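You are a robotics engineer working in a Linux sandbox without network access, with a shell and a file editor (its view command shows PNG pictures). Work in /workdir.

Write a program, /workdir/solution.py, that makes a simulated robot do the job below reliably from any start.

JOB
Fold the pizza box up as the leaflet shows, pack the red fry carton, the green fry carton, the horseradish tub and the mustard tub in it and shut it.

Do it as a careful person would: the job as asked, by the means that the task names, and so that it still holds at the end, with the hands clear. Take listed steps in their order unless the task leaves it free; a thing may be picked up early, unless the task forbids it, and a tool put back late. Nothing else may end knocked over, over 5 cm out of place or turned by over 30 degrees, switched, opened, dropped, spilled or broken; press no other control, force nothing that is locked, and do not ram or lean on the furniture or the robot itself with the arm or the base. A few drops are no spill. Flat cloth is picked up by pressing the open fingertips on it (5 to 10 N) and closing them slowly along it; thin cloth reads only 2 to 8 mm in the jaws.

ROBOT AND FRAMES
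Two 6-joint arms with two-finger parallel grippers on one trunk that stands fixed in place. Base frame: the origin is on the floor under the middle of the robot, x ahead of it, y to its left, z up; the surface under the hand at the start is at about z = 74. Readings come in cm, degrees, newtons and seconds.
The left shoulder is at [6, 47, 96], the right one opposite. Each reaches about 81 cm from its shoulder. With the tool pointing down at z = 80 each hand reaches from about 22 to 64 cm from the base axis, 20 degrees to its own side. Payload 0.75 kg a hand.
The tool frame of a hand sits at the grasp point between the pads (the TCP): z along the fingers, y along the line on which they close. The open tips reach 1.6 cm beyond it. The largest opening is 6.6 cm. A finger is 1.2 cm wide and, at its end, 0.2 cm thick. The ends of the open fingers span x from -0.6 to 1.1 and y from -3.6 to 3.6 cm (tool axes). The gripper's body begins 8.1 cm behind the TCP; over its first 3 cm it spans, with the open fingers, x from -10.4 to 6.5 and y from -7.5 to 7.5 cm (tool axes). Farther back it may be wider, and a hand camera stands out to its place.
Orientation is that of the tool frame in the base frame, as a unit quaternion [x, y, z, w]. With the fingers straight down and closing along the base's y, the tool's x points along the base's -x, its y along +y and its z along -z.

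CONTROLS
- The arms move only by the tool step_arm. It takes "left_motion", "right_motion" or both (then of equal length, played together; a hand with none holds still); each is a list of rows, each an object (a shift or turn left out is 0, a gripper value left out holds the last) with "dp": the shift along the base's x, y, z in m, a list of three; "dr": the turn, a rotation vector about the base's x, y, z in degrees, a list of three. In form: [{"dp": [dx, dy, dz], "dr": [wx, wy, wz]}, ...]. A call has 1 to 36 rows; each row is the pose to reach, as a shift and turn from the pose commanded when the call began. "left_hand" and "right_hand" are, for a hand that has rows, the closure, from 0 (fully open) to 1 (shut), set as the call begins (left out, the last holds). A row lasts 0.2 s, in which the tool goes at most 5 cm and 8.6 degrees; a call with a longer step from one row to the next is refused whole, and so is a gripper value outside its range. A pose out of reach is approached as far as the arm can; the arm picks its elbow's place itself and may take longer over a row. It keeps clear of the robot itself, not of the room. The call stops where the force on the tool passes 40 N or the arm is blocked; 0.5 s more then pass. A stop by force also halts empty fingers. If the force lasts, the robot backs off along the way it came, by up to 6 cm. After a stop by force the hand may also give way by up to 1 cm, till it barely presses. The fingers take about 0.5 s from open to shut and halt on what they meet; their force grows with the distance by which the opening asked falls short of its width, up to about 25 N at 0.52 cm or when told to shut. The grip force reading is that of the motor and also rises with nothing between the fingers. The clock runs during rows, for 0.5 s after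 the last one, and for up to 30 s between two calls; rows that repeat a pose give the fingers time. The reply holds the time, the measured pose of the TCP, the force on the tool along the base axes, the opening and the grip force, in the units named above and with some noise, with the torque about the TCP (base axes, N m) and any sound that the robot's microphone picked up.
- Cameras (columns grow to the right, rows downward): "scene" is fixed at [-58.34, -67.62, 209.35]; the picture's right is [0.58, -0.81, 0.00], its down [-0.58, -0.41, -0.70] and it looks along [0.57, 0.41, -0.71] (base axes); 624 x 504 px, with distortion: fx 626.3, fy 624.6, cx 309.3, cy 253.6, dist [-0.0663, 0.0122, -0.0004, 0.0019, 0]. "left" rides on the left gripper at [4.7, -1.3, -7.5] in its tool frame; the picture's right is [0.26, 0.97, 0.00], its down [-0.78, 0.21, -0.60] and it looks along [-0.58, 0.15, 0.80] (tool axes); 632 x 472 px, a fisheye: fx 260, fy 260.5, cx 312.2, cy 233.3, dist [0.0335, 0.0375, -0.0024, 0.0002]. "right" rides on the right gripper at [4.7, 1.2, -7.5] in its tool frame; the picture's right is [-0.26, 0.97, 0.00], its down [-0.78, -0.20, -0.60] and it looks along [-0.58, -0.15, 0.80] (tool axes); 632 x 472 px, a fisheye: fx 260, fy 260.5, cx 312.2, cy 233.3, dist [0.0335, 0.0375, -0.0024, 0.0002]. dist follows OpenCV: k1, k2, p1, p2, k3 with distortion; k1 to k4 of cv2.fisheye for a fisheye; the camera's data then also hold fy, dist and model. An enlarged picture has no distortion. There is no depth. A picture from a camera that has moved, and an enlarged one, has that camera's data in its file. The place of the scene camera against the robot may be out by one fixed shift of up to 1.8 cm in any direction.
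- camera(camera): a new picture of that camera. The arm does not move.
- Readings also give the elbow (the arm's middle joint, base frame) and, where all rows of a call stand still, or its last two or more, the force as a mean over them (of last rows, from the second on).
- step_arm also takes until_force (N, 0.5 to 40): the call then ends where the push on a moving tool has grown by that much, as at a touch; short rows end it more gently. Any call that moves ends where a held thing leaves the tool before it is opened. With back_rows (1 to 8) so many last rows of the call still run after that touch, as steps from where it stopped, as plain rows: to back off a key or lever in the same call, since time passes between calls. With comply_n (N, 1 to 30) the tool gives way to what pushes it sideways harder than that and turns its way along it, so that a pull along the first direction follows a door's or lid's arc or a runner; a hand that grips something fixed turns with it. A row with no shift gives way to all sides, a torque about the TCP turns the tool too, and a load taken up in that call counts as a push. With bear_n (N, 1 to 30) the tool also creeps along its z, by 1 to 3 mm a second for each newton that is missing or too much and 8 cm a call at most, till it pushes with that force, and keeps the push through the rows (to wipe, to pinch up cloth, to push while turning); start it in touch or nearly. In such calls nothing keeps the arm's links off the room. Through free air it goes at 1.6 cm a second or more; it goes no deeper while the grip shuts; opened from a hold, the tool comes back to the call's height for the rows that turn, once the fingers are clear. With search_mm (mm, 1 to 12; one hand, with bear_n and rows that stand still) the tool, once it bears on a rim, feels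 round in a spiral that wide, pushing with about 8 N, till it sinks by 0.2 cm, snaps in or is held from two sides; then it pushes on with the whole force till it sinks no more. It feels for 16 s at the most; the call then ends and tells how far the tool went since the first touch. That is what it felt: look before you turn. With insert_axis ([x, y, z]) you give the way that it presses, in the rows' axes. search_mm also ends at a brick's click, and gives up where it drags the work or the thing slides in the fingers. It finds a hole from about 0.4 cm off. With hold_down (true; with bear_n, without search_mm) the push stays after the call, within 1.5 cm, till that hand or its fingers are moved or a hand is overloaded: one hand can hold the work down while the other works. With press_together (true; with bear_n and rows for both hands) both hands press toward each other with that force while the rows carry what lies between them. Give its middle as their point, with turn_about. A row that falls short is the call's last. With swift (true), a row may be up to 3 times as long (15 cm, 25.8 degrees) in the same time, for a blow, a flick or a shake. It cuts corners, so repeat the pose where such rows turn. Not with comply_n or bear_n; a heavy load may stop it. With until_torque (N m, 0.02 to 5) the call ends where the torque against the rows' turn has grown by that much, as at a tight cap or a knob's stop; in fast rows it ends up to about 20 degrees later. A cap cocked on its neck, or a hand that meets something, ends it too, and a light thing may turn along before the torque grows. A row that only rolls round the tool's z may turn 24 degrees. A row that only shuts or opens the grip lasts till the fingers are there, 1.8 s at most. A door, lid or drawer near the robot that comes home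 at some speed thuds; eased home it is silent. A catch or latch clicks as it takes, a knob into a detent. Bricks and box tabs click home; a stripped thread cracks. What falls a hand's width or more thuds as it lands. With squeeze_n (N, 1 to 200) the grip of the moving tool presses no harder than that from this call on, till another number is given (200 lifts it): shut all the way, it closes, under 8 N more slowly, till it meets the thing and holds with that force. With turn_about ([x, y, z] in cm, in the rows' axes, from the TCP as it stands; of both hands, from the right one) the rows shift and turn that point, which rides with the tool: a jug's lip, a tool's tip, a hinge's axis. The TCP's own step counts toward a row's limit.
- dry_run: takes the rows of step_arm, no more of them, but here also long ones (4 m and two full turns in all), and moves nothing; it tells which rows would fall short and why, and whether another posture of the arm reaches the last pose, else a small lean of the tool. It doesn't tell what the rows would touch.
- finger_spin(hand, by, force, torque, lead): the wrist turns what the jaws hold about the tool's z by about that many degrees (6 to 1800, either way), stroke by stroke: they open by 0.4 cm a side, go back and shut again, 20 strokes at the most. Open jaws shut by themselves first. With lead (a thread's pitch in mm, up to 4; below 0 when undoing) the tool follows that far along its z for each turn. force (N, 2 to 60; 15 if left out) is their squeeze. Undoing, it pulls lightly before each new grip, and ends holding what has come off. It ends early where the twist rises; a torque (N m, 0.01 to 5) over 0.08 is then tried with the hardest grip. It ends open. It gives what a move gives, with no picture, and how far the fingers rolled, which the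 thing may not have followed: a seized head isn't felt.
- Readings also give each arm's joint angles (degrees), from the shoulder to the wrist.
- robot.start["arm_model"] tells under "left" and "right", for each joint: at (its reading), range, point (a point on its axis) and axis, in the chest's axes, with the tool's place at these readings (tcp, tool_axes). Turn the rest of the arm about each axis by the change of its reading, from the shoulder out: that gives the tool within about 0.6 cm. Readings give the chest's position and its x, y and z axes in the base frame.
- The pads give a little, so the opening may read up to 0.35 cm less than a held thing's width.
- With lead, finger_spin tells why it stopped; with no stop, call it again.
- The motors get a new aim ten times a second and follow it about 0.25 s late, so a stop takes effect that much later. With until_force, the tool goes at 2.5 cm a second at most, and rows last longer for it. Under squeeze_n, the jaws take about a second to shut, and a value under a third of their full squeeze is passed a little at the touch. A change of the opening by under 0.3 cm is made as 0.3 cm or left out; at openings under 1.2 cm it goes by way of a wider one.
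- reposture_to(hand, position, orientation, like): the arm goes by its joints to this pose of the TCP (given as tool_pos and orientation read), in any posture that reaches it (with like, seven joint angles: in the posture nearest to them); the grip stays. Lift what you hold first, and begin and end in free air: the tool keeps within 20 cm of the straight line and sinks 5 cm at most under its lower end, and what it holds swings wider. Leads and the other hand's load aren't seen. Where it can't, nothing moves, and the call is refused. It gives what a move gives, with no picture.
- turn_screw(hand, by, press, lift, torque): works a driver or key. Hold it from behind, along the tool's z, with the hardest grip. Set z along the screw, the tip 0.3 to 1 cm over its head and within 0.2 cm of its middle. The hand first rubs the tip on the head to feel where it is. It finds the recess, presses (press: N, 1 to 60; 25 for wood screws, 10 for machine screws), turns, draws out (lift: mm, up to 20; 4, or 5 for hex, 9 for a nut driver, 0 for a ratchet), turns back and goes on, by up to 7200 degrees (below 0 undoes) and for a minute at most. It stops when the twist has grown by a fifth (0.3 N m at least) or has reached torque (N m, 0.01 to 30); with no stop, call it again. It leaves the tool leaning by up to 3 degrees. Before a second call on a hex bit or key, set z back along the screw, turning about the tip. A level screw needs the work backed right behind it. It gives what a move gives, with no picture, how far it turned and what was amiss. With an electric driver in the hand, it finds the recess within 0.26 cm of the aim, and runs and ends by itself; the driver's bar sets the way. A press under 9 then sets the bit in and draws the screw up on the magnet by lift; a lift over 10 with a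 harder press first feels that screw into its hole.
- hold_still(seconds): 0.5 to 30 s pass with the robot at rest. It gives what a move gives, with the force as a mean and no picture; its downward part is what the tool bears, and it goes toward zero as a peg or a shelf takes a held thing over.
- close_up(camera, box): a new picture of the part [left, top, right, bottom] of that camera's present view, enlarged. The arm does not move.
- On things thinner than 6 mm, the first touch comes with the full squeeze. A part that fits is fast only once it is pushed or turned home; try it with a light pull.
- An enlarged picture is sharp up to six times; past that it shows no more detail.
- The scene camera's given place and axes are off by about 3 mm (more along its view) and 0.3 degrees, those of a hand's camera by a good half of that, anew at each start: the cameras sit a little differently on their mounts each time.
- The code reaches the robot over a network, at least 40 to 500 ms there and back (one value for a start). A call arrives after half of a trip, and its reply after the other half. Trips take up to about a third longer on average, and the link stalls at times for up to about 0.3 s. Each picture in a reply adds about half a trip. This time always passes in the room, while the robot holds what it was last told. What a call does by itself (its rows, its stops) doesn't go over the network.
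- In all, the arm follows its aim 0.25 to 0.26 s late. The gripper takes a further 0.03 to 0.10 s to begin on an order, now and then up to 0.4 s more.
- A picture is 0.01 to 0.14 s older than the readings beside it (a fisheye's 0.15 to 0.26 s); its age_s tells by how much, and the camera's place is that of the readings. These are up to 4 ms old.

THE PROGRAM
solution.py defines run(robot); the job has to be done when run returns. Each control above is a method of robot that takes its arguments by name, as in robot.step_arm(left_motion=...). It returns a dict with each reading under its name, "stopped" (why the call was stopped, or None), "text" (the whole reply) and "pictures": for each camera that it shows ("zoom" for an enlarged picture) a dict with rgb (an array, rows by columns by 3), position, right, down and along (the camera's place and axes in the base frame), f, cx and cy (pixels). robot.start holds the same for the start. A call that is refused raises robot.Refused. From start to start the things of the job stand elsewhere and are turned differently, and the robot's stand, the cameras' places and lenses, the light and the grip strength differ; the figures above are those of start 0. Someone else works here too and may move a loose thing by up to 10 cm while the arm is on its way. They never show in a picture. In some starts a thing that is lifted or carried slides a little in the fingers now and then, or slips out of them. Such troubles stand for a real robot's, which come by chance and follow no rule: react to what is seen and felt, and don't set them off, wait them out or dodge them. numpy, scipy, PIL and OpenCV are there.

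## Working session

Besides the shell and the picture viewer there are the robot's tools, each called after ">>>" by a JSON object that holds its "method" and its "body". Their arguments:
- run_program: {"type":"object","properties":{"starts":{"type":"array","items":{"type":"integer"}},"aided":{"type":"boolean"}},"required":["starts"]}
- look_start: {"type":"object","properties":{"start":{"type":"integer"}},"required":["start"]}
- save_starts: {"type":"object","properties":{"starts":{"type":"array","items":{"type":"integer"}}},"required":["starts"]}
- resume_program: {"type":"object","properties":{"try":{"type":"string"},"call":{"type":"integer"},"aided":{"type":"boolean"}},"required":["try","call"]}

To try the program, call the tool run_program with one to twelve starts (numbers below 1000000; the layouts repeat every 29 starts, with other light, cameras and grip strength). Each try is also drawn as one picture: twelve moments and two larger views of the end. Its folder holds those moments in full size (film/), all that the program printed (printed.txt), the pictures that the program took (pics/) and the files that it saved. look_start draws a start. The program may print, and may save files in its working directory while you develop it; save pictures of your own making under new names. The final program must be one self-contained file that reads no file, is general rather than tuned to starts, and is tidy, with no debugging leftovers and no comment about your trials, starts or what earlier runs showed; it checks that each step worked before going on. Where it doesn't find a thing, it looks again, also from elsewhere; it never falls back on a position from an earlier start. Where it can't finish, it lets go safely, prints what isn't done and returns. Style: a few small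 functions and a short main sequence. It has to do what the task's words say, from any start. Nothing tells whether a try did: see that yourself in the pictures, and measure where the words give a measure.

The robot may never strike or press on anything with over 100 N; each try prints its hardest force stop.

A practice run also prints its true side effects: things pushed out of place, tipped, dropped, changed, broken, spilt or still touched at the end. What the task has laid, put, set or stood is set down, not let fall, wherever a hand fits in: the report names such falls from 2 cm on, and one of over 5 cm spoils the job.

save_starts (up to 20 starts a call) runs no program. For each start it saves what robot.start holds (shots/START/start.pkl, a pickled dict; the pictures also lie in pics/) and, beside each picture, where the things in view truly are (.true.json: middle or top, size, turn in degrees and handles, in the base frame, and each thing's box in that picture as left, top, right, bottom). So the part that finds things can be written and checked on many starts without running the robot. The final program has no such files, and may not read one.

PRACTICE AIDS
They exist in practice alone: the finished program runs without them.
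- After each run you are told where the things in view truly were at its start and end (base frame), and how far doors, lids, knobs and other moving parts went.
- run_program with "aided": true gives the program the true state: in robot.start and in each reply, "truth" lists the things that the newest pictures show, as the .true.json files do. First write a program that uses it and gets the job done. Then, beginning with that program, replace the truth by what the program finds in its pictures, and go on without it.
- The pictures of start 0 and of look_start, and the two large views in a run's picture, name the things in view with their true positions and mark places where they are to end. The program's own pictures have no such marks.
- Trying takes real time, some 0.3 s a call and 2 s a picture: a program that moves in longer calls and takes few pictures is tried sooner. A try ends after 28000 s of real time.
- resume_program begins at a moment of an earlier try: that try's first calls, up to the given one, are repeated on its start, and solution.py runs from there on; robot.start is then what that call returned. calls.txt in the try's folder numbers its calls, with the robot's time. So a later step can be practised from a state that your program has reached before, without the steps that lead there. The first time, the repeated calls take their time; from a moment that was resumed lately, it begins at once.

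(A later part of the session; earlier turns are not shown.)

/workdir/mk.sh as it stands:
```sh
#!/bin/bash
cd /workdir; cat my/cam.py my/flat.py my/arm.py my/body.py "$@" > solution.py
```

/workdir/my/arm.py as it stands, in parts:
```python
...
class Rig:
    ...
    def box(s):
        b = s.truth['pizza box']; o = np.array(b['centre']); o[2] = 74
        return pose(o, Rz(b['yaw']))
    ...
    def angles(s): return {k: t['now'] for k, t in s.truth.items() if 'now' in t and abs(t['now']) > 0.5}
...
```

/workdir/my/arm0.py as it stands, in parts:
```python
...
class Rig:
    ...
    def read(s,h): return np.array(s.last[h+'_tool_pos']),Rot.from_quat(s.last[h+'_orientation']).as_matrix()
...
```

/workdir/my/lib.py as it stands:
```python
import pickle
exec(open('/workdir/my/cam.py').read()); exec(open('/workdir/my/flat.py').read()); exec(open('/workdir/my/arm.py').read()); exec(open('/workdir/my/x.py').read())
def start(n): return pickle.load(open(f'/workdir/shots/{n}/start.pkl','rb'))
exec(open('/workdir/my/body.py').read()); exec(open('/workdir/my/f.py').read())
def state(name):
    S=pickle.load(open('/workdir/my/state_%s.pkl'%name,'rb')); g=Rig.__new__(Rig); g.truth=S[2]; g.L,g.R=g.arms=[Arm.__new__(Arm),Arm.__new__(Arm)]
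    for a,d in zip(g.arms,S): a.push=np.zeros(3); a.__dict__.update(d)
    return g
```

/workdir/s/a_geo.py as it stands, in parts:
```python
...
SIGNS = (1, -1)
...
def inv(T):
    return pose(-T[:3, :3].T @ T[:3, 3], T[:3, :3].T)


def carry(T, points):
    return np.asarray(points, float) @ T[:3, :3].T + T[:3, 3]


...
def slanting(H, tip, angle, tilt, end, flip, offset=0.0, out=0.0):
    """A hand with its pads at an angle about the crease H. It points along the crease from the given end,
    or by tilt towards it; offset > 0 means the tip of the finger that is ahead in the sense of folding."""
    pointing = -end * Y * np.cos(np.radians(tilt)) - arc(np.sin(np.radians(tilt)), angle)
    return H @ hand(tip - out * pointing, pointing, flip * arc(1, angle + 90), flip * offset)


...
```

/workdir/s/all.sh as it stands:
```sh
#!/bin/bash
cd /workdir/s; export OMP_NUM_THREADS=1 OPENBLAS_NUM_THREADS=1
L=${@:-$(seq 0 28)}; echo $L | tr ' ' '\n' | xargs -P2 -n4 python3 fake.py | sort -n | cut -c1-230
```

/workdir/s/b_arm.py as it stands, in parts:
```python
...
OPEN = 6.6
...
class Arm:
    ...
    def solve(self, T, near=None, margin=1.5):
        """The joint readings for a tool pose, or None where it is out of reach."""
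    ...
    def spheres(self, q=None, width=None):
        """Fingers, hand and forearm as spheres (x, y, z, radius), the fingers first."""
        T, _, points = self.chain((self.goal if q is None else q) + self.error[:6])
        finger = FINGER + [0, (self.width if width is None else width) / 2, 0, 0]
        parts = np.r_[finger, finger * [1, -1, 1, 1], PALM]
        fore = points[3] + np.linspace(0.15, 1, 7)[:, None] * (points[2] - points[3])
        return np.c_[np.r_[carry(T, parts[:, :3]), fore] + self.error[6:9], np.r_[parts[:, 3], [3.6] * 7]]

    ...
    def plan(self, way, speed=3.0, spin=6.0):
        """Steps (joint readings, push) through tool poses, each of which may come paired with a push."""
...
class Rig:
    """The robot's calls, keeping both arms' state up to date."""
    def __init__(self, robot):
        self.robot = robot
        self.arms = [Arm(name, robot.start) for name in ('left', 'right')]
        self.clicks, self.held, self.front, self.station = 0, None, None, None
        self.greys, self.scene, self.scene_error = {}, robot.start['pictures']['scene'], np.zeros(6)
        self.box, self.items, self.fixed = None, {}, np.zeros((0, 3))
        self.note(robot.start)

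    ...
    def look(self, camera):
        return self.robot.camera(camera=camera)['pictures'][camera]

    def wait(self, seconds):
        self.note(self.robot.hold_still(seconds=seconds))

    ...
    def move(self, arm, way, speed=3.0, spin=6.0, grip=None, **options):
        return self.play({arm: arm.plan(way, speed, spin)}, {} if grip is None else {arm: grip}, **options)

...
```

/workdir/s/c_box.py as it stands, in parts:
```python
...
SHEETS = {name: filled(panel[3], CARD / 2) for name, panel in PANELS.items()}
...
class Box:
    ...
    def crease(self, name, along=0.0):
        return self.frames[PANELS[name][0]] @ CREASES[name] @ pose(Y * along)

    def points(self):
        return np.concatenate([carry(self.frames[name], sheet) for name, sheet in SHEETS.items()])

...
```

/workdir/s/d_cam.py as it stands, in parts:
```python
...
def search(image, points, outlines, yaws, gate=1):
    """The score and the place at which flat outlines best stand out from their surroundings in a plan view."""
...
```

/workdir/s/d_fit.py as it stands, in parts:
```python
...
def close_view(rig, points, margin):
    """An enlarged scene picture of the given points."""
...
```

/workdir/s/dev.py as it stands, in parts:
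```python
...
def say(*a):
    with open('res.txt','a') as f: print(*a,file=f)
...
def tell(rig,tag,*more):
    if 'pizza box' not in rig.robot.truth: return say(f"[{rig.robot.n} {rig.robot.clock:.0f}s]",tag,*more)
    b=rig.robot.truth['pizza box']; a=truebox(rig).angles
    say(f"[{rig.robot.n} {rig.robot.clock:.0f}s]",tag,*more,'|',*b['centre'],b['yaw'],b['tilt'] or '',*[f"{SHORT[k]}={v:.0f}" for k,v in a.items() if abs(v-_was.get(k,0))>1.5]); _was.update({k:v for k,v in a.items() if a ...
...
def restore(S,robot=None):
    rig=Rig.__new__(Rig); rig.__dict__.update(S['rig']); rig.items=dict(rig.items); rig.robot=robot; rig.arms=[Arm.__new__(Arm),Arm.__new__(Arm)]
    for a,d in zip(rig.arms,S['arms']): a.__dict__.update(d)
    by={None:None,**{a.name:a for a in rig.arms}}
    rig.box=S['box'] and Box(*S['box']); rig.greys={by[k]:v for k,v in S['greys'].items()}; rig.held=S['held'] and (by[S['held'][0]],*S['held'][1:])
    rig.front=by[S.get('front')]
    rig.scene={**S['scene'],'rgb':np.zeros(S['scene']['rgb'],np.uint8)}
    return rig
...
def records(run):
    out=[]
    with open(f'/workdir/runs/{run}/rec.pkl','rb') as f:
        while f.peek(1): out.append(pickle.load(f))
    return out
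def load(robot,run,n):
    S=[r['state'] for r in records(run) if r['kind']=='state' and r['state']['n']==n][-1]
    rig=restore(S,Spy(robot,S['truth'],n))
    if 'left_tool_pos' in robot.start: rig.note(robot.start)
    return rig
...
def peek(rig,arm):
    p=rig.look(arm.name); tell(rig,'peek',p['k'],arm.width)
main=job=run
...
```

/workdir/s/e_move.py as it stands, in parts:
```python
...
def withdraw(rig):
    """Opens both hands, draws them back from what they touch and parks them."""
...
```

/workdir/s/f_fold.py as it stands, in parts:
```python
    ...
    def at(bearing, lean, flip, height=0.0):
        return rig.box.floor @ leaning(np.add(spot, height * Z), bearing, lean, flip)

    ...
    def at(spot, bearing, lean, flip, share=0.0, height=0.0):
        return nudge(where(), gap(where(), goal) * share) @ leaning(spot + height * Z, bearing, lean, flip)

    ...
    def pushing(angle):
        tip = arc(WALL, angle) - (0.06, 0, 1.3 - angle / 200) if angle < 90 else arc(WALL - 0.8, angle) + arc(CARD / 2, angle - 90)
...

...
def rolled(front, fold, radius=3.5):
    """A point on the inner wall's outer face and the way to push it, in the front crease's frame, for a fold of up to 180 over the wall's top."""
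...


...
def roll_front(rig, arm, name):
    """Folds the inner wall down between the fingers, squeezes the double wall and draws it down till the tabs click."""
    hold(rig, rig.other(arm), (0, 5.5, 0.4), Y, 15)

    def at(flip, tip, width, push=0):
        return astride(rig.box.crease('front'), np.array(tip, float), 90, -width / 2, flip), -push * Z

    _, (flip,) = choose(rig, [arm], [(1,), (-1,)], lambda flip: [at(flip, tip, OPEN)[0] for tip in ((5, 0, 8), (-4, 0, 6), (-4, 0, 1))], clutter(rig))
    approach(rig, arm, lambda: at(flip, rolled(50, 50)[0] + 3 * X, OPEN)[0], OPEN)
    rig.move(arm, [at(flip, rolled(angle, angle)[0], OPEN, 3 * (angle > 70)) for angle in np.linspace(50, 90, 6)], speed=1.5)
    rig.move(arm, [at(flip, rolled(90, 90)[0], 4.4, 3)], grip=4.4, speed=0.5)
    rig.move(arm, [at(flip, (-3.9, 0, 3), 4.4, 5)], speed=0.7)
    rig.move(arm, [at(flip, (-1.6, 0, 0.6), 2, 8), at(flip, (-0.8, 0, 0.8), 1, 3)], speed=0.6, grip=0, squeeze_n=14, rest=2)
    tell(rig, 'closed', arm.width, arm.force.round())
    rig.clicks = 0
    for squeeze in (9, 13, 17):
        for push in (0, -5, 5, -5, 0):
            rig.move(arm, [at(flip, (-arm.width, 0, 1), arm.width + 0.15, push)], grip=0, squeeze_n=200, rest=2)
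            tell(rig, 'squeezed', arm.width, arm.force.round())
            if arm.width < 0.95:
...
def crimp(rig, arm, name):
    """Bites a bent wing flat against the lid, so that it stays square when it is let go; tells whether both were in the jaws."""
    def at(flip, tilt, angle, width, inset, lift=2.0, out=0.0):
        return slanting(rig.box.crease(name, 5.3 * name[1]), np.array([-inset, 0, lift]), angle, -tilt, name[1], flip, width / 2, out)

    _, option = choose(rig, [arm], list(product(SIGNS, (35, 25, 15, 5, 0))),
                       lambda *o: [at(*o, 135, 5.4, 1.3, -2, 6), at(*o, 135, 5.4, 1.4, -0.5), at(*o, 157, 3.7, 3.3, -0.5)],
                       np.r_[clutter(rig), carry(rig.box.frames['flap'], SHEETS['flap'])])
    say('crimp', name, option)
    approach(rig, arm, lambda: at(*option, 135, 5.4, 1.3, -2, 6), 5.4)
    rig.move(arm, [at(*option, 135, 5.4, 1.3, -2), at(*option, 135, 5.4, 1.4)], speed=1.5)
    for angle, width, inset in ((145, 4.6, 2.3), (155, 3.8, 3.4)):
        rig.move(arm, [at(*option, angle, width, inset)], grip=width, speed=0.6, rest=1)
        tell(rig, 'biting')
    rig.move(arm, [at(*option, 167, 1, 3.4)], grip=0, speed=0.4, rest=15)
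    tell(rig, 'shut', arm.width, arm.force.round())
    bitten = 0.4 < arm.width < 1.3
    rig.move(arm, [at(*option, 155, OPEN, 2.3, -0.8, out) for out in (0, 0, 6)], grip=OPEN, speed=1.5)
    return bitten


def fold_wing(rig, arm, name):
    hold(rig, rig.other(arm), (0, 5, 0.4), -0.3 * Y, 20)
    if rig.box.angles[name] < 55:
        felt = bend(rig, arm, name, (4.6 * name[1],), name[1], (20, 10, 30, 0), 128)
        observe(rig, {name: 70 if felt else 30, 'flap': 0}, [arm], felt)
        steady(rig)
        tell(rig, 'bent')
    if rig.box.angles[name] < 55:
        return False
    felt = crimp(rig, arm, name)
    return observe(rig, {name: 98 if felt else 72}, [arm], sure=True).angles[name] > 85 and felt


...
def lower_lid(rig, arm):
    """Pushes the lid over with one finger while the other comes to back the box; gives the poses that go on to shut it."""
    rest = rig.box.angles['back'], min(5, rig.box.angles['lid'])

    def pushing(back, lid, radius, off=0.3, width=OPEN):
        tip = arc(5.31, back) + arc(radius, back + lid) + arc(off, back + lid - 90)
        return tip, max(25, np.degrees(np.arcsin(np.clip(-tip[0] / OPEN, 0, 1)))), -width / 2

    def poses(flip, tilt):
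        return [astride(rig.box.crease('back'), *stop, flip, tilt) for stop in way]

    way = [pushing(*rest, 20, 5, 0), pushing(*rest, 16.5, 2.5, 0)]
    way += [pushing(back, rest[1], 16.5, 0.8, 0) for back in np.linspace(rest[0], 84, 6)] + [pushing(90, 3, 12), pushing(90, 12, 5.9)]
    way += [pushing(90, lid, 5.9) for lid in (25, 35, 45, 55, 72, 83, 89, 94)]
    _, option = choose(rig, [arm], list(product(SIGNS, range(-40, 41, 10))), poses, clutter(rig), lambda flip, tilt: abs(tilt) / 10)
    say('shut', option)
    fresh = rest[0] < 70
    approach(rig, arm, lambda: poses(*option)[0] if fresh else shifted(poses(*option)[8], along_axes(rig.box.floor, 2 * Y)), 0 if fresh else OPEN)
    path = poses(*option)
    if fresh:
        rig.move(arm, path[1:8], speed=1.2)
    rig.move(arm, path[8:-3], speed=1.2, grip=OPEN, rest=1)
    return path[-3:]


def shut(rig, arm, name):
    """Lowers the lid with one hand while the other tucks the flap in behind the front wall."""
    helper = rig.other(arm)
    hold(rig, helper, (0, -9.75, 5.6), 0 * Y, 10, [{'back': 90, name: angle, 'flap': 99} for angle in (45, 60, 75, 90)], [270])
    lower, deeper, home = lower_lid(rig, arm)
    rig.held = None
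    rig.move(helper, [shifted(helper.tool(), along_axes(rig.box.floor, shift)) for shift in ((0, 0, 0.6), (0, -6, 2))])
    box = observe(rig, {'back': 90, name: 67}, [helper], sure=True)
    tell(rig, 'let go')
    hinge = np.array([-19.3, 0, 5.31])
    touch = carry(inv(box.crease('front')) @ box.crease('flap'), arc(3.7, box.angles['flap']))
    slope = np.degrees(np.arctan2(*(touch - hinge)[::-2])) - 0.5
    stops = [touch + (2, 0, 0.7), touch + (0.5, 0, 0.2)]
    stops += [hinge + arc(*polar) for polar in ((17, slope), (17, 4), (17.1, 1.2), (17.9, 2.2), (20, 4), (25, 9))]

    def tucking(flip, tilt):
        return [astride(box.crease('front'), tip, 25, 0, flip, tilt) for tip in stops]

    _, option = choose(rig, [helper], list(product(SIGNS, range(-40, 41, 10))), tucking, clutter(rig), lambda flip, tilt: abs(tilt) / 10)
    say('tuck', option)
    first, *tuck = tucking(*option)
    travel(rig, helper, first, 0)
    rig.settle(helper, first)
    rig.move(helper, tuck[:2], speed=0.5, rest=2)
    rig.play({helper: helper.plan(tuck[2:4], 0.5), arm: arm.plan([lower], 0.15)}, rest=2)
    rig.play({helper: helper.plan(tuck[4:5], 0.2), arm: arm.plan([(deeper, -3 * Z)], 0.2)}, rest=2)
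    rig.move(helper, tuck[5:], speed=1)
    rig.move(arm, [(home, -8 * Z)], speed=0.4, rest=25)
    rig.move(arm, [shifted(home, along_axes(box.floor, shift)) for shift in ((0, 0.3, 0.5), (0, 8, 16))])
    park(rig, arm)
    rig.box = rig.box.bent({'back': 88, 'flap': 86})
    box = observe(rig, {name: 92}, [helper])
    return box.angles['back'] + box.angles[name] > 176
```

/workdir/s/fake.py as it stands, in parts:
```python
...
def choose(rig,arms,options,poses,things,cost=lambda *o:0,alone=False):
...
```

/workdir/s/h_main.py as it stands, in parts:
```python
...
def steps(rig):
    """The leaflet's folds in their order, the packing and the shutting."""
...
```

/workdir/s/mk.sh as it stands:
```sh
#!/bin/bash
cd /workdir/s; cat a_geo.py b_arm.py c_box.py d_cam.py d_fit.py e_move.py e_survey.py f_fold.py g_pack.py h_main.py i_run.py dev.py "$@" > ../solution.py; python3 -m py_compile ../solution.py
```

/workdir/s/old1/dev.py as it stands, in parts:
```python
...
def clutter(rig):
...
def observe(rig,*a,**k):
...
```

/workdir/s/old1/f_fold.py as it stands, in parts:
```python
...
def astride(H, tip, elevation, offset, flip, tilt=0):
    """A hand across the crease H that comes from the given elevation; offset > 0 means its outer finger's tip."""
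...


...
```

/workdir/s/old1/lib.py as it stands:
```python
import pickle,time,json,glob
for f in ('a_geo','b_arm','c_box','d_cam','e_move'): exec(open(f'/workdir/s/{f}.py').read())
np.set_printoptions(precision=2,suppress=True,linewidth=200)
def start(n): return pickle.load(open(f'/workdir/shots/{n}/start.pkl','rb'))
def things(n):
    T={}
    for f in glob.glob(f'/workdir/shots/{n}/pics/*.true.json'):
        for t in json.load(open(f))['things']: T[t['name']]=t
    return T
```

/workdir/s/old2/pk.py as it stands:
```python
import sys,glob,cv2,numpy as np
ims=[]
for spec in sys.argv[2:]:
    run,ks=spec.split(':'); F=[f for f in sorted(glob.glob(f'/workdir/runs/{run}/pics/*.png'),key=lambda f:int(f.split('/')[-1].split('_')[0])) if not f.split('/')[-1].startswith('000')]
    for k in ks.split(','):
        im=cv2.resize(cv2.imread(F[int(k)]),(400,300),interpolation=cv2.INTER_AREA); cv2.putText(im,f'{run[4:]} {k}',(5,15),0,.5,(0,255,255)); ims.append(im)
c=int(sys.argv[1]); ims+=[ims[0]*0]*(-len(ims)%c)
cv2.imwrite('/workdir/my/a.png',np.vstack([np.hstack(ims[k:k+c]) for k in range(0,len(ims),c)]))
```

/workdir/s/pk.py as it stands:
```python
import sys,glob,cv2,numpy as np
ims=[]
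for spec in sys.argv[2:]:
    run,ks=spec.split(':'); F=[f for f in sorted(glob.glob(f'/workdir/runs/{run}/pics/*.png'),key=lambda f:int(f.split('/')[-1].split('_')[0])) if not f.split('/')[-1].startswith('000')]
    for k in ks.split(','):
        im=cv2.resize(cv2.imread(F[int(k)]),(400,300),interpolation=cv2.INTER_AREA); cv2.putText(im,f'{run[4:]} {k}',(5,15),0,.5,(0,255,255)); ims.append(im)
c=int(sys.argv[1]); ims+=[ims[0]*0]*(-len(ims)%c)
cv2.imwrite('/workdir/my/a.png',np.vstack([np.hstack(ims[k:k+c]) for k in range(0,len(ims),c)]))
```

```bash
cd /workdir/s; python3 pk.py 4 076_start13:66,67,68,69 076_start6:96,97,98,99; sed -n '/raise_side/,/raise_front/p' ../runs/076_start13/res.txt | grep -v "seen off.*0\.[6-9].$" | cut -c1-150
```

```text
-- 42 raise_side ('side', 1)
slide left (array([ 0. , -4. ,  0.4]), 60, 0, -1)
slide right (array([ 0. , 27. ,  0.4]), 150, 0, 1)
[61 114s] dragged | 42.8 9.8 74.1 176.0 
slide left (array([ 0. , -4. ,  0.4]), 60, 0, -1)
slide right (array([ 0. , 27. ,  0.4]), 150, 0, 1)
[78 140s] dragged | 41.8 9.8 74.1 178.0 
hold (75, 35, 1)
panel ('side', 1) (-3, 1, 0)
[93 164s] taken 5.75 | 41.8 9.8 74.1 178.0 
[100 175s] pried True | 42.1 9.7 74.1 178.0  S+=20
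[107 188s] top [-8.  3. 12.] [ 3.   -0.1  -8.99] | 42.1 9.8 74.1 178.0  S+=150 FE+=-37 BE+=-37
  seen off 112 [ 0.43  0.23 -0.07] 0.89 FE+ 0/-29 BE+ 0/-29
  seen off 115 [ 0.43  0.24 -0.09] 0.91 BE+ -20/-29
[115 210s] DONE raise_side ('side', 1) | 42.2 9.8 74.1 178.0  S+=91 FE+=-29 BE+=-29
-- 115 raise_side ('side', -1)
hold (105, 35, 1)
panel ('side', -1) (7, 1, 5)
[131 237s] taken 5.83 | 42.2 9.8 74.1 178.0 
[137 246s] pried False | 42.0 9.9 74.1 179.0  S-=6
[145 259s] taken 5.65 | 42.0 9.9 74.1 179.0 
[152 270s] pried True | 41.8 10.0 74.1 -180.0  S-=21
[160 284s] top [ 4.  0. 14.] [ -3.     0.01 -14.07] | 41.3 10.4 74.1 -178.0  S-=144 FE-=-21 BE-=-21
  seen off 165 [0.52 0.23 0.22] 0.75 FE- 0/-15 BE- 0/-15
[168 307s] DONE raise_side ('side', -1) | 41.3 10.4 74.1 -178.0  S-=88 FE-=-15 BE-=-15
-- 168 fold_ear ('front ear', 1)
hold (90, 35, 1)
[187 349s] ear top 0.25 | 41.3 10.4 74.1 -177.0  S+=88 FE+=154
[192 355s] DONE fold_ear ('front ear', 1) | 41.3 10.4 74.1 -177.0  FE+=89
-- 192 fold_ear ('front ear', -1)
[202 383s] ear top 0.3 | 41.4 10.5 74.1 -177.0  S-=86 FE-=152
[207 390s] DONE fold_ear ('front ear', -1) | 41.4 10.5 74.1 -177.0  S-=88 FE-=89
-- 207 raise_front front
```

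View /workdir/my/a.png

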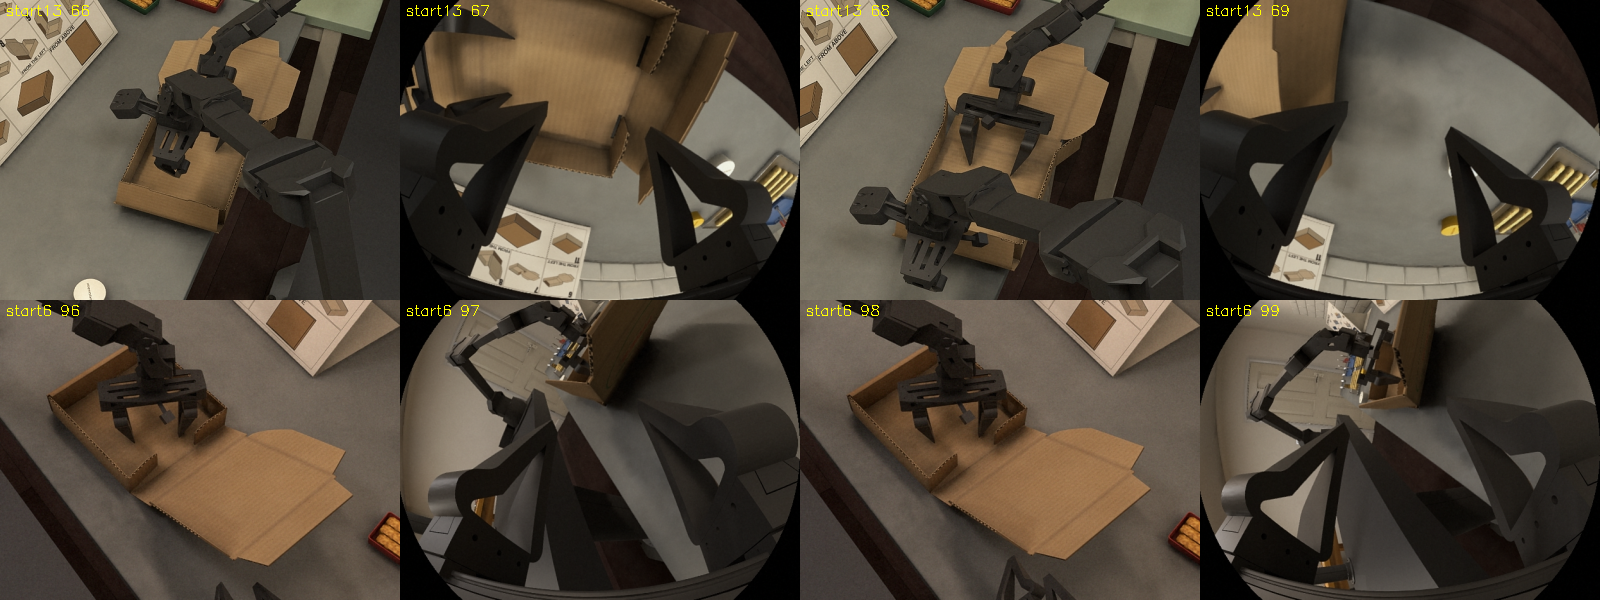

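```bash
cd /workdir/s; grep -E '^(32[6-9]|33[0-9]) ' ../runs/076_start6/log.txt | sed 's/ l .*| r/ r/' | cut -c1-130; grep -h -A3 "^crimp" ../runs/076*/res.txt | grep -v seen | cut -c1-110 | paste - - - - 2>/dev/null | head -0; grep -h -E "^crimp|shut 0|biting" ../runs/076_start{0,3,8,17,19}/res.txt | sed 's/|.*74\.[0-9] [-0-9.]* *//; s/\[[0-9]* [0-9]*s\]//' | paste - - - -; cat > t.py <<'E'
exec(open('lib.py').read())
run='076_start6'
R=[r for r in records(run) if r['kind']=='track']
k=[i for i,r in enumerate(R) if r['state']['n']==329][0]
rig=restore(R[k+1]['state']); arm=rig.arms[1]; name=('wing',1)
print(rig.box.angles['back'],rig.box.angles['lid'],rig.box.angles['flap'],{k:v['now'] for k,v in R[k]['truth'].items() if 'now' in v})
H=rig.box.crease(name,5.3)
for flip,tilt in ((1,25),(1,5),(-1,25)):
  T=slanting(H,np.array([-1.4,0,2.]),135,-tilt,1,flip,2.7); q=arm.solve(T)
  print(flip,tilt,q)
  if q is not None:
    S=arm.spheres(q,5.4); print(np.c_[carry(inv(H),S[:,:3]),S[:,3]].round(1).tolist())
E
python3 t.py
```

```text
326 620.7 r [ 31.56 -17.69  90.73] e[-0.3 -0.1 -0.3  0.2  0.4  0.5] F[ 5.  4. -4.] w2.5 | 
327 626.5 r [ 30.72 -22.33  86.8 ] e[ 0.4 -0.1  0.1 -0.  -0.9 -0.8] F[-3. -1.  4.] w5.4 | 
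330 627.9 r [ 30.73 -22.33  86.79] e[ 0.5 -0.1  0.   0.  -0.9 -0.8] F[-3. -1.  5.] w5.4 | 
331 631.3 r [ 30.05 -22.3   86.61] e[-0.2 -0.  -0.1  0.1  0.7  0.1] F[ 2. -0.  4.] w5.4 | 
332 632.3 r [ 30.3  -22.3   86.71] e[ 0.  -0.   0.  -0.1 -0.4 -0. ] F[-2. -2. -4.] w5.4 | 
333 634.5 r [ 31.42 -14.34  88.51] e[-0.2  0.1 -0.1 -0.2 -0.1  0.3] F[-2. -2. -5.] w5.4 | 
334 636.0 r [ 32.65 -14.12  88.49] e[-0.4  0.2 -0.2 -0.5  0.2  0.6] F[-2. -2. -6.] w4.59 | 
335 637.4 r [ 34.26 -13.99  88.54] e[-0.3  0.2 -0.1 -0.   0.2  0.4] F[-1. -2. -7.] w3.8 | 
336 641.9 r [ 35.08 -14.58  87.7 ] e[-0.1  0.1 -0.  -0.   0.2  0. ] F[-1. -0. -6.] w0.0 | 
337 644.1 r [ 30.86 -20.35  89.54] e[-0.1  0.1  0.1  0.   0.1  0.3] F[ 4.  4. -7.] w6.6 | 
crimp ('wing', 1) (-1, 15)	 biting back=42 lid=-1 W+=87	 biting W+=118	 shut 0.65 [-8. -5.  3.] back=46 lid=-8 W+=172
crimp ('wing', -1) (-1, 25)	 biting back=47 lid=-0 W-=77	 biting W-=79	 shut 0.0 [ 6.  2. -4.] back=45 W-=72
crimp ('wing', -1) (-1, 25)	 biting back=44 W-=89	 biting W-=119	 shut 0.71 [ 8. -1. -1.] back=47 lid=-5 W-=172
crimp ('wing', 1) (-1, 15)	 biting back=42 lid=1 W+=84	 biting W+=117	 shut 0.64 [-8. -4.  2.] back=46 lid=-5 W+=172
crimp ('wing', -1) (-1, 25)	 biting back=41 lid=-1 W-=94	 biting W-=120	 shut 0.68 [8. 2. 0.] back=42 lid=-4 W-=172
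crimp ('wing', -1) (1, 15)	 biting back=42 W-=89	 biting back=40 lid=0 W-=121	 shut 0.73 [-4.  0.  0.] back=44 lid=-7 W-=172
crimp ('wing', 1) (1, 25)	 biting back=50 lid=0	 biting 	 shut 0.0 [ 4. -1. -4.] back=45
crimp ('wing', 1) (1, 25)	 biting inner=99 back=44 W+=87	 biting back=42 W+=118	 shut 0.65 [5. 1. 0.] back=44 lid=-5 W+=172
crimp ('wing', 1) (-1, 15)	 biting back=42 lid=-1 W+=90	 biting W+=121	 shut 0.59 [-8. -4.  2.] lid=-7 W+=172
crimp ('wing', -1) (-1, 25)	 biting back=44 lid=-1 W-=93	 biting W-=122	 shut 0.68 [13.  0. -1.] back=48 lid=-9 W-=172
crimp ('wing', 1) (1, 15)	 biting back=43 lid=-1 W+=90	 biting W+=120	 shut 0.61 [-9. -5.  4.] back=46 lid=-6 W+=172
crimp ('wing', -1) (-1, 25)	 biting back=42 lid=-1 W-=87	 biting W-=118	 shut 0.67 [ 8.  0. -0.] back=44 lid=-5 W-=172
35.99315709387643 -2.805111823695116 3.425121361153728 {'back wall': 36.5, 'right back ear': 100.0, 'left back ear': 91.3, 'left side': 88.8, 'right side': 89.8, 'lid flap': 2.9, 'right lid wing': 69.8, 'inner wall': 99.2, 'front wall': 89.6, 'wall top': 79.9}
1 25 [ 32.73  20.19 142.83 133.54  63.28  53.57]
[[-1.5, 0.6, 1.6, 0.6], [-1.3, 1.6, 1.1, 0.8], [-0.8, 2.5, 0.2, 0.9], [-1.5, 3.0, 0.9, 0.9], [-0.3, 3.9, -1.0, 1.1], [-1.5, 4.8, 0.3, 1.1], [0.5, 5.8, -2.3, 1.4], [-1.3, 7.0, -0.5, 1.4], [2.8, 0.6, 5.9, 0.6], [3.3, 1.6, 5.7, 0.8], [4.2, 2.5, 5.2, 0.9], [3.5, 3.0, 5.9, 0.9], [5.4, 3.9, 4.7, 1.1], [4.1, 4.8, 6.0, 1.1], [6.7, 5.8, 4.0, 1.4], [4.9, 7.0, 5.8, 1.4], [9.5, 8.6, 3.4, 1.9], [7.4, 8.6, 1.3, 1.9], [5.3, 8.6, -0.8, 1.9], [3.1, 8.6, -3.0, 1.9], [1.0, 8.6, -5.1, 1.9], [7.2, 10.1, 5.7, 1.9], [5.1, 10.1, 3.6, 1.9], [3.0, 10.1, 1.5, 1.9], [0.8, 10.1, -0.7, 1.9], [-1.3, 10.1, -2.8, 1.9], [0.2, 10.3, 4.2, 1.7], [8.1, 9.4, -3.7, 1.8], [10.5, 8.2, -6.0, 3.0], [4.7, 12.2, -0.3, 3.0],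 [5.9, 15.8, -1.5, 3.5], [7.1, 19.5, -2.7, 3.6], [8.3, 22.3, 0.5, 3.6], [9.4, 25.1, 3.6, 3.6], [10.5, 27.8, 6.7, 3.6], [11.6, 30.5, 9.7, 3.6], [12.7, 33.3, 12.8, 3.6], [13.8, 36.0, 15.9, 3.6], [14.9, 38.7, 18.9, 3.6]]
1 5 [ 29.88  14.01 132.17  97.77  48.87  85.5 ]
[[-1.6, 0.6, 1.8, 0.6], [-1.7, 1.7, 1.5, 0.8], [-1.5, 2.9, 0.9, 0.9], [-2.3, 3.0, 1.7, 0.9], [-1.3, 4.7, 0.1, 1.1], [-2.7, 4.9, 1.5, 1.1], [-1.1, 6.9, -0.7, 1.4], [-3.1, 7.2, 1.3, 1.4], [2.6, 0.6, 6.0, 0.6], [2.9, 1.7, 6.1, 0.8], [3.5, 2.9, 5.9, 0.9], [2.8, 3.0, 6.7, 0.9], [4.3, 4.7, 5.8, 1.1], [2.9, 4.9, 7.2, 1.1], [5.1, 6.9, 5.5, 1.4], [3.1, 7.2, 7.5, 1.4], [7.1, 10.3, 5.8, 1.9], [5.0, 10.3, 3.6, 1.9], [2.9, 10.3, 1.5, 1.9], [0.8, 10.3, -0.6, 1.9], [-1.3, 10.3, -2.7, 1.9], [4.6, 10.7, 8.3, 1.9], [2.5, 10.7, 6.2, 1.9], [0.4, 10.7, 4.1, 1.9], [-1.8, 10.7, 1.9, 1.9], [-3.9, 10.7, -0.2, 1.9], [-2.3, 9.6, 6.7, 1.7], [5.4, 12.5, -1.0, 1.8], [7.9, 12.5, -3.4, 3.0], [1.5, 13.5, 2.9, 3.0], [1.8, 17.5, 2.6, 3.5], [2.0, 21.5, 2.4, 3.6], [4.3, 24.5, 4.9, 3.6], [6.4, 27.3, 7.3, 3.6], [8.6, 30.1, 9.7, 3.6], [10.7, 32.8, 12.1, 3.6], [12.8, 35.6, 14.4, 3.6], [15.0, 38.4, 16.8, 3.6], [17.1, 41.2, 19.2, 3.6]]
-1 25 [  32.35   19.45  142.29  132.66   62.51 -125.27]
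[[2.8, 0.5, 5.8, 0.6], [3.3, 1.5, 5.7, 0.8], [3.6, 2.9, 5.8, 0.9], [4.3, 2.5, 5.1, 0.9], [4.2, 4.8, 5.9, 1.1], [5.4, 3.9, 4.6, 1.1], [4.8, 7.1, 5.8, 1.4], [6.6, 5.9, 4.0, 1.4], [-1.4, 0.5, 1.6, 0.6], [-1.3, 1.5, 1.1, 0.8], [-1.4, 2.9, 0.8, 0.9], [-0.7, 2.5, 0.1, 0.9], [-1.5, 4.8, 0.3, 1.1], [-0.2, 3.9, -1.0, 1.1], [-1.4, 7.1, -0.4, 1.4], [0.4, 5.9, -2.2, 1.4], [-2.1, 10.7, -1.9, 1.9], [-0.0, 10.7, 0.2, 1.9], [2.1, 10.7, 2.3, 1.9], [4.2, 10.7, 4.4, 1.9], [6.3, 10.7, 6.6, 1.9], [0.2, 9.1, -4.2, 1.9], [2.3, 9.1, -2.1, 1.9], [4.4, 9.1, 0.0, 1.9], [6.5, 9.1, 2.1, 1.9], [8.6, 9.1, 4.3, 1.9], [6.3, 6.3, -1.9, 1.7], [0.7, 14.3, 3.7, 1.8], [-1.4, 16.1, 5.8, 3.0], [4.4, 12.4, 0.0, 3.0], [5.6, 16.1, -1.2, 3.5], [6.8, 19.7, -2.4, 3.6], [8.0, 22.6, 0.8, 3.6], [9.2, 25.3, 3.9, 3.6], [10.4, 28.1, 6.9, 3.6], [11.6, 30.8, 9.9, 3.6], [12.8, 33.6, 12.9, 3.6], [14.0, 36.3, 16.0, 3.6], [15.1, 39.0, 19.0, 3.6]]
```

```bash
cd /workdir/s; sed -n '/pack green/,/pack horse/p' ../runs/076_start8/res.txt | cut -c1-150 | head -60; echo; grep -h -A1 "^find" ../runs/076*/res.txt | grep -v '^--' | paste - - | awk '{print}' | python3 -c "
import sys,re
for l in sys.stdin:
    m=re.search(r'off \[(.*)\]',l)
    if not m: print(l.strip()[:200]); continue
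    v=[float(x) for x in m.group(1).split()]
    if max(abs(v[0])/1.2,abs(v[1])/1.2,abs(v[2])/6)>1: print(re.sub(r'\s+',' ',l.strip())[:200])
"
```

```text
-- 543 pack green fry carton
slide right (array([0. , 0. , 0.4]), 90, 0, 1)
[554 1082s] dragged | 35.9 -2.4 74.1 -4.0 
room green fry carton [ 67.  -23.5] [ 56.  -26.5]
slide right (array([-3. ,  0. ,  2.4]), 180, 20, -1)
find green fry carton 0.68 [ 66.8 -23.5  16. ]
   true [67.2, -23.6, 75.2]  in box [ 32.7  -18.96   0.  ] off [-0.4  0.1  0. ] 
find green fry carton 0.69 [ 56.  -26.7  16. ]
   true [56.4, -26.6, 75.2]  in box [ 22.14 -22.71   0.  ] off [-0.4 -0.1  0. ] 
find green fry carton 0.92 [ 56.4 -26.5  16. ]
   true [56.4, -26.6, 75.2]  in box [ 22.14 -22.71   0.  ] off [0.  0.1 0. ] 
transfer green fry carton (0, 0, 0, 1) [41.31 -9.   84.05]
[571 1116s] gripped 5.07 | 35.9 -2.4 74.1 -4.0 
[572 1122s] over 5.05 | 35.9 -2.4 74.1 -4.0 
slipped green fry carton 0.7 [0.15 0.   0.  ] 0.14973542351989985
find green fry carton 0.92 [36.13 -3.17 -4.  ]
   true [35.9, -3.3, 75.5]  in box [ 0.06 -0.9   0.3 ] off [ 0.23  0.13 -1.  ] 
[583 1137s] set down True | 35.9 -2.4 74.1 -4.0 
shove (10, 1)
find green fry carton 0.52 [ 36.06  -2.38 176.  ]
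   true [36.0, -1.5, 75.5]  in box [0.04 0.9  0.3 ] off [ 0.06 -0.88  0.  ] 
[596 1158s] shoved | 35.9 -2.4 74.1 -4.0 
[596 1158s] NOT DONE pack green fry carton | 35.9 -2.4 74.1 -4.0 
shove (10, 1)
find green fry carton 0.53 [36.33 -2.13 -4.  ]
   true [36.0, -1.5, 75.5]  in box [0.04 0.9  0.3 ] off [ 0.33 -0.63  0.  ] 
[608 1174s] shoved | 35.9 -2.4 74.1 -4.0 
[608 1174s] DONE pack green fry carton | 35.9 -2.4 74.1 -4.0 
-- 608 pack horseradish tub

find green fry carton 0.44 [ 55.7 -30.3 24. ] true [54.6, -25.7, 75.2] in box [-15.75 31.92 0. ] off [ 1.1 -4.6 -2. ]
find horseradish tub 0.4 [39.67  7.86  0.  ]	   true [39.0, 8.1, 75.6]  in box [-3.78 -4.19  0.3 ] off None
find horseradish tub 0.32 [38.4 31.5  0. ]	   true [37.8, 31.6, 75.3]  in box [  1.6  -28.93   0.  ] off None
find horseradish tub 0.29 [55.2 54.7  0. ]	   true [37.8, 31.6, 75.3]  in box [  1.6  -28.93   0.  ] off None
find horseradish tub 0.39 [69.5 34.6  0. ]	   true [69.6, 35.2, 75.3]  in box [-35.23 -30.3    0.  ] off None
find horseradish tub 0.35 [76.7 35.4  0. ]	   true [69.6, 35.2, 75.3]  in box [-35.23 -30.3    0.  ] off None
find horseradish tub 0.47 [61.5 25.5 0. ] true [69.6, 35.2, 75.3] in box [-35.23 -30.3 0. ] off [-8.1 -9.7 0. ]
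find horseradish tub 0.35 [33. 39.  0.]	   true [33.1, 39.0, 75.3]  in box [-5.68 41.1   0.  ] off None
find horseradish tub 0.35 [33. 39.  0.]	   true [33.1, 39.0, 75.3]  in box [-5.68 41.1   0.  ] off None
find horseradish tub 0.38 [33. 39.  0.]	   true [33.1, 39.0, 75.3]  in box [-5.68 41.1   0.  ] off None
find horseradish tub 0.38 [33. 39.  0.]	   true [33.1, 39.0, 75.3]  in box [-5.68 41.1   0.  ] off None
find horseradish tub 0.4 [33.2 39.   0. ]	   true [33.1, 39.0, 75.3]  in box [-5.68 41.1   0.  ] off None
find horseradish tub 0.39 [33. 39.  0.]	   true [33.1, 39.0, 75.3]  in box [-5.68 41.1   0.  ] off None
find horseradish tub 0.39 [33.2 39.   0. ]	   true [33.1, 39.0, 75.3]  in box [-5.68 41.1   0.  ] off None
find horseradish tub 0.37 [33.4 39.   0. ]	   true [33.1, 39.0, 75.3]  in box [-5.68 41.1   0.  ] off None
find horseradish tub 0.35 [33.4 39.   0. ]	   true [33.1, 39.0, 75.3]  in box [-5.68 41.1   0.  ] off None
find horseradish tub 0.36 [33.4 39.   0. ]	   true [33.1, 39.0, 75.3]  in box [-5.68 41.1   0.  ] off None
find horseradish tub 0.39 [33.3 39.   0. ]	   true [33.1, 39.0, 75.3]  in box [-5.68 41.1   0.  ] off None
find horseradish tub 0.38 [33.5 39.   0. ]	   true [33.1, 39.0, 75.3]  in box [-5.68 41.1   0.  ] off None
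find horseradish tub 0.39 [33.3 39.   0. ]	   true [33.1, 39.0, 75.3]  in box [-5.68 41.1   0.  ] off None
find horseradish tub 0.38 [33.5 39.   0. ]	   true [33.1, 39.0, 75.3]  in box [-5.68 41.1   0.  ] off None
find horseradish tub 0.37 [33.5 39.   0. ]	   true [33.1, 39.0, 75.3]  in box [-5.68 41.1   0.  ] off None
find horseradish tub 0.36 [33.5 39.   0. ]	   true [33.1, 39.0, 75.3]  in box [-5.68 41.1   0.  ] off None
find horseradish tub 0.3 [33.3 39.   0. ]	   true [33.1, 39.0, 75.3]  in box [-5.68 41.1   0.  ] off None
find horseradish tub 0.29 [33.5 39.   0. ]	   true [33.1, 39.0, 75.3]  in box [-5.68 41.1   0.  ] off None
find horseradish tub 0.39 [31.99 -6.92  0.  ]	   true [31.8, -7.2, 75.6]  in box [-3.66 -5.07  0.3 ] off None
find horseradish tub 0.4 [31.99 -6.92  0.  ]	   true [31.8, -7.2, 75.6]  in box [-3.66 -5.07  0.3 ] off None
```

```bash
cd /workdir/s; python3 - <<'E'
s=open('f_fold.py').read()
def rep(a,b):
    global s
    assert s.count(a)==1,(s.count(a),a); s=s.replace(a,b)
# roll_front
rep('''    def at(flip, tip, width, push=0):
        return astride(rig.box.crease('front'), np.array(tip, float), 90, -width / 2, flip), -push * Z
''','''    def at(flip, tip, width, push=0, elevation=90):
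        return astride(rig.box.crease('front'), np.array(tip, float), elevation, -width / 2, flip), -push * Z
''')
rep('''    rig.move(arm, [at(flip, rolled(angle, angle)[0], OPEN, 3 * (angle > 70)) for angle in np.linspace(50, 90, 6)], speed=1.5)
    rig.move(arm, [at(flip, rolled(90, 90)[0], 4.4, 3)], grip=4.4, speed=0.5)
''','''    rig.move(arm, [at(flip, rolled(angle, angle)[0], OPEN, 3 * (angle > 70), 105 - 0.3 * angle) for angle in np.linspace(50, 90, 6)], speed=1.5)
    rig.move(arm, [at(flip, rolled(90, 100)[0], 4.6, 3, 78)], grip=4.6, speed=0.5)
    tell(rig, 'over')
''')
# crimp
rep('5.3 * name[1]','6 * name[1]')
rep('''lambda *o: [at(*o, 135, 5.4, 1.3, -2, 6), at(*o, 135, 5.4, 1.4, -0.5), at(*o, 157, 3.7, 3.3, -0.5)],
                       np.r_[clutter(rig), carry(rig.box.frames['flap'], SHEETS['flap'])])''',
'''lambda *o: [at(*o, 135, 5.4, 1.3, -1.7, 6), at(*o, 135, 5.4, 1.3, -1.7), at(*o, 135, 5.4, 1.4, -0.5), at(*o, 157, 3.7, 3.3, -0.5)],
                       np.r_[clutter(rig), carry(rig.box.frames['flap'], SHEETS['flap'])], lambda *o: 3 * rig.tried.count((name, o)))
    rig.tried.append((name, option))''')
rep('''lambda: at(*option, 135, 5.4, 1.3, -2, 6), 5.4)
    rig.move(arm, [at(*option, 135, 5.4, 1.3, -2),''','''lambda: at(*option, 135, 5.4, 1.3, -1.7, 6), 5.4)
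    rig.move(arm, [at(*option, 135, 5.4, 1.3, -1.7),''')
# lid
a=s.index("    way = [pushing(*rest, 20, 5, 0)"); b=s.index("    _, option = choose(rig, [arm], list(product(SIGNS, range(-40, 41, 10))), poses, clutter(rig), lambda flip, tilt: abs(tilt) / 10)\n    say('shut'")
s=s[:a]+'''    way = [pushing(*rest, 20, 5, 0), pushing(*rest, 16.5, 2.5, 0)]
    way += [pushing(back, rest[1], 16.5, 0.8, 0) for back in np.linspace(rest[0], 70, 6)] + [pushing(74, 0, 12), pushing(76, 0, 5.9), pushing(90, 0, 5.9)]
    way += [pushing(90, lid, 5.9) for lid in (12, 25, 35, 45, 58, 72, 83, 89, 94)]
'''+s[b:]
rep('''    rig.move(arm, path[8:-3], speed=1.2, grip=OPEN, rest=1)
    return path[-3:]''','''    for k in range(8, len(path) - 4):
        rig.move(arm, path[k:k+1], speed=1.2, grip=OPEN, rest=1)
        observe(rig); tell(rig, 'lid', k, arm.force.round())
    return path[-4:]''')
rep("lower, deeper, home = lower_lid(rig, arm)","low, lower, deeper, home = lower_lid(rig, arm)")
rep("""    box = observe(rig, {'back': 90, name: 67}, [helper], sure=True)""","""    rig.move(arm, [low], speed=0.5, rest=1)
    box = observe(rig, {'back': 90, name: 67}, [helper], sure=True)""")
rep("""[{'back': 90, name: angle, 'flap': 99} for angle in (45, 60, 75, 90)], [270])""","""[{'back': 90, name: angle} for angle in (35, 45, 55, 65)], [270])""")
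rep("""    rig.move(helper, tuck[:2], speed=0.5, rest=2)
""","""    rig.move(helper, tuck[:2], speed=0.5, rest=2)
    peek(rig, helper)
""")
rep("""arm.plan([lower], 0.15)}, rest=2)
""","""arm.plan([lower], 0.15)}, rest=2)
    peek(rig, helper)
""")
rep("""arm.plan([(deeper, -3 * Z)], 0.2)}, rest=2)
""","""arm.plan([(deeper, -3 * Z)], 0.2)}, rest=2)
    peek(rig, helper)
""")
rep("""speed=0.4, rest=25)
""","""speed=0.4, rest=25)
    peek(rig, helper)
""")
s=s.replace("observe(rig); tell(rig, 'lid', k, arm.force.round())","peek(rig, arm); tell(rig, 'lid', k, arm.force.round())")
open('f_fold.py','w').write(s)
s=open('b_arm.py').read()
rep("self.box, self.items, self.fixed = None, {}, np.zeros((0, 3))","self.box, self.items, self.fixed, self.tried = None, {}, np.zeros((0, 3)), []")
open('b_arm.py','w').write(s)
s=open('dev.py').read()
rep("rig=Rig.__new__(Rig); rig.__dict__.update(S['rig']);","rig=Rig.__new__(Rig); rig.tried=[]; rig.__dict__.update(S['rig']);")
rep("""    p=rig.look(arm.name); tell(rig,'peek',p['k'],arm.width)""","""    p=close_view(rig,rig.box.points(),8).picture; rig.look(arm.name); rig.wait(0.5); tell(rig,'peek',p['k'],arm.force.round())""")
open('dev.py','w').write(s)
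E
cat > x1.py <<'E'
def main(robot):
    rig=load(robot.r,'076_start1',595); step=steps(rig)[-1]
    say(step[0](rig,*step[1:])); tell(rig,'end'); withdraw(rig); peek(rig,rig.front)
E
./all.sh 1 8; ./mk.sh x1.py
```

```text
1 edge 27.5 ok 657s 217 calls ['red8', 'mus7'] cpu 34
8 edge 27.5 ok 671s 219 calls ['red17', 'gre12'] cpu 39
```

>>> {"method": "resume_program", "body": {"try": "076_start1", "call": 595, "aided": true}}

```text
start 1: the program ran to its end; ended at 1267 s after 83 calls; force stops 2, the hardest at 53 N; side effects: none; picture: runs/077_start1/film.png
truly, at the start (base frame, cm): pizza box middle [48.9, 13.9, 74.1], turned 177.0 degrees; red fry carton middle [39.0, -29.2, 75.2], turned 73.0 degrees; pizza box inside top [48.9, 13.7, 74.3], turned 177.0 degrees; green fry carton middle [58.0, -34.5, 75.2], turned -54.0 degrees; horseradish tub middle [42.1, 42.7, 75.3], turned 2.0 degrees; mustard tub middle [65.9, 35.0, 75.3], turned 125.0 degrees; pizza box right lid wing middle [36.8, -10.0, 74.1], turned to 0.0 degrees (shut 90.0, open 0.0); pizza box right back ear middle [36.5, 2.2, 74.1], turned to 0.0 degrees (shut 90.0, open 0.0); pizza box lid middle [47.6, -10.2, 74.1], turned to 0.0 degrees (shut 90.0, open 0.0); pizza box right front ear middle [37.7, 26.7, 74.1], turned to -0.0 degrees (shut 90.0, open 0.0); pizza box right side middle [37.1, 14.5, 74.1], turned to 0.0 degrees (shut 90.0, open 0.0); pizza box back wall middle [48.2, 1.5, 74.1], turned to -0.0 degrees (shut 90.0, open 0.0); pizza box lid flap middle [47.0, -21.6, 74.1], turned to 0.0 degrees (shut 90.0, open 0.0); pizza box front wall middle [49.5, 26.2, 74.1], turned to -0.0 degrees (shut 90.0, open 0.0); pizza box wall top middle [49.7, 29.1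, 74.1], turned to -0.0 degrees (shut 90.0, open 0.0); pizza box inner wall middle [49.8, 32.1, 74.1], turned to -0.0 degrees (shut 90.0, open 0.0)
truly, at the end (base frame, cm): pizza box middle [35.6, 4.3, 74.1], turned -174.0 degrees; pizza box inside top [35.6, 4.1, 74.3], turned -174.0 degrees; pizza box wall top middle [34.6, 13.6, 79.5], turned to 81.5 degrees (shut 90.0, open 0.0); breaded fry middle [42.3, 56.7, 75.3], turned -93.0 degrees; pizza box front wall middle [34.6, 13.9, 76.8], turned to 89.5 degrees (shut 90.0, open 0.0); blue peg tin middle [47.0, -51.0, 75.5], turned -90.0 degrees; pizza box inner wall middle [34.7, 13.2, 76.9], turned to 97.7 degrees (shut 90.0, open 0.0); pizza box lid flap middle [34.7, 12.8, 76.7], turned to 86.0 degrees (shut 90.0, open 0.0); breaded fry middle [42.3, 61.9, 75.3], turned -89.0 degrees; clothes peg middle [46.0, -60.5, 74.5], turned -90.0 degrees; pizza box right back ear middle [30.3, -5.6, 76.8], turned to 89.5 degrees (shut 90.0, open 0.0); breaded fry middle [42.3, 67.1, 75.3], turned -92.0 degrees; pizza box back wall middle [36.5, -5.4, 76.8], turned to 87.7 degrees (shut 90.0, open 0.0); pizza box lid middle [35.6, 3.6, 79.2], turned to 93.8 degrees (shut 90.0, open 0.0); pizza box right side middle [26.4, 3.4, 76.8], turned to 89.7 degrees (shut 90.0, open 0.0); pizza box right lid wing middle [27.2, 3.0, 77.1], turned to 97.7 degrees (shut 90.0, open 0.0)
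truly, parts that move: pizza box right lid wing turns from 90 (shut) to 0 (open) degrees: 0 at the start, -0.6 to 172 on the way, 97.7 at the end; pizza box right back ear turns from 90 (shut) to 0 (open) degrees: 0 at the start, -46.5 to 169.6 on the way, 89.5 at the end; pizza box lid turns from 90 (shut) to 0 (open) degrees: 0 at the start, -8 to 93.8 on the way, 93.8 at the end; pizza box right front ear turns from 90 (shut) to 0 (open) degrees: -0 at the start, -46.6 to 154.5 on the way, 89.6 at the end; pizza box right side turns from 90 (shut) to 0 (open) degrees: 0 at the start, 0 to 151.3 on the way, 89.7 at the end; pizza box back wall turns from 90 (shut) to 0 (open) degrees: -0 at the start, -0 to 90.5 on the way, 87.7 at the end; pizza box lid flap turns from 90 (shut) to 0 (open) degrees: 0 at the start, -18.2 to 114.6 on the way, 86 at the end; pizza box front wall turns from 90 (shut) to 0 (open) degrees: -0 at the start, -0.2 to 90.5 on the way, 89.5 at the end
```

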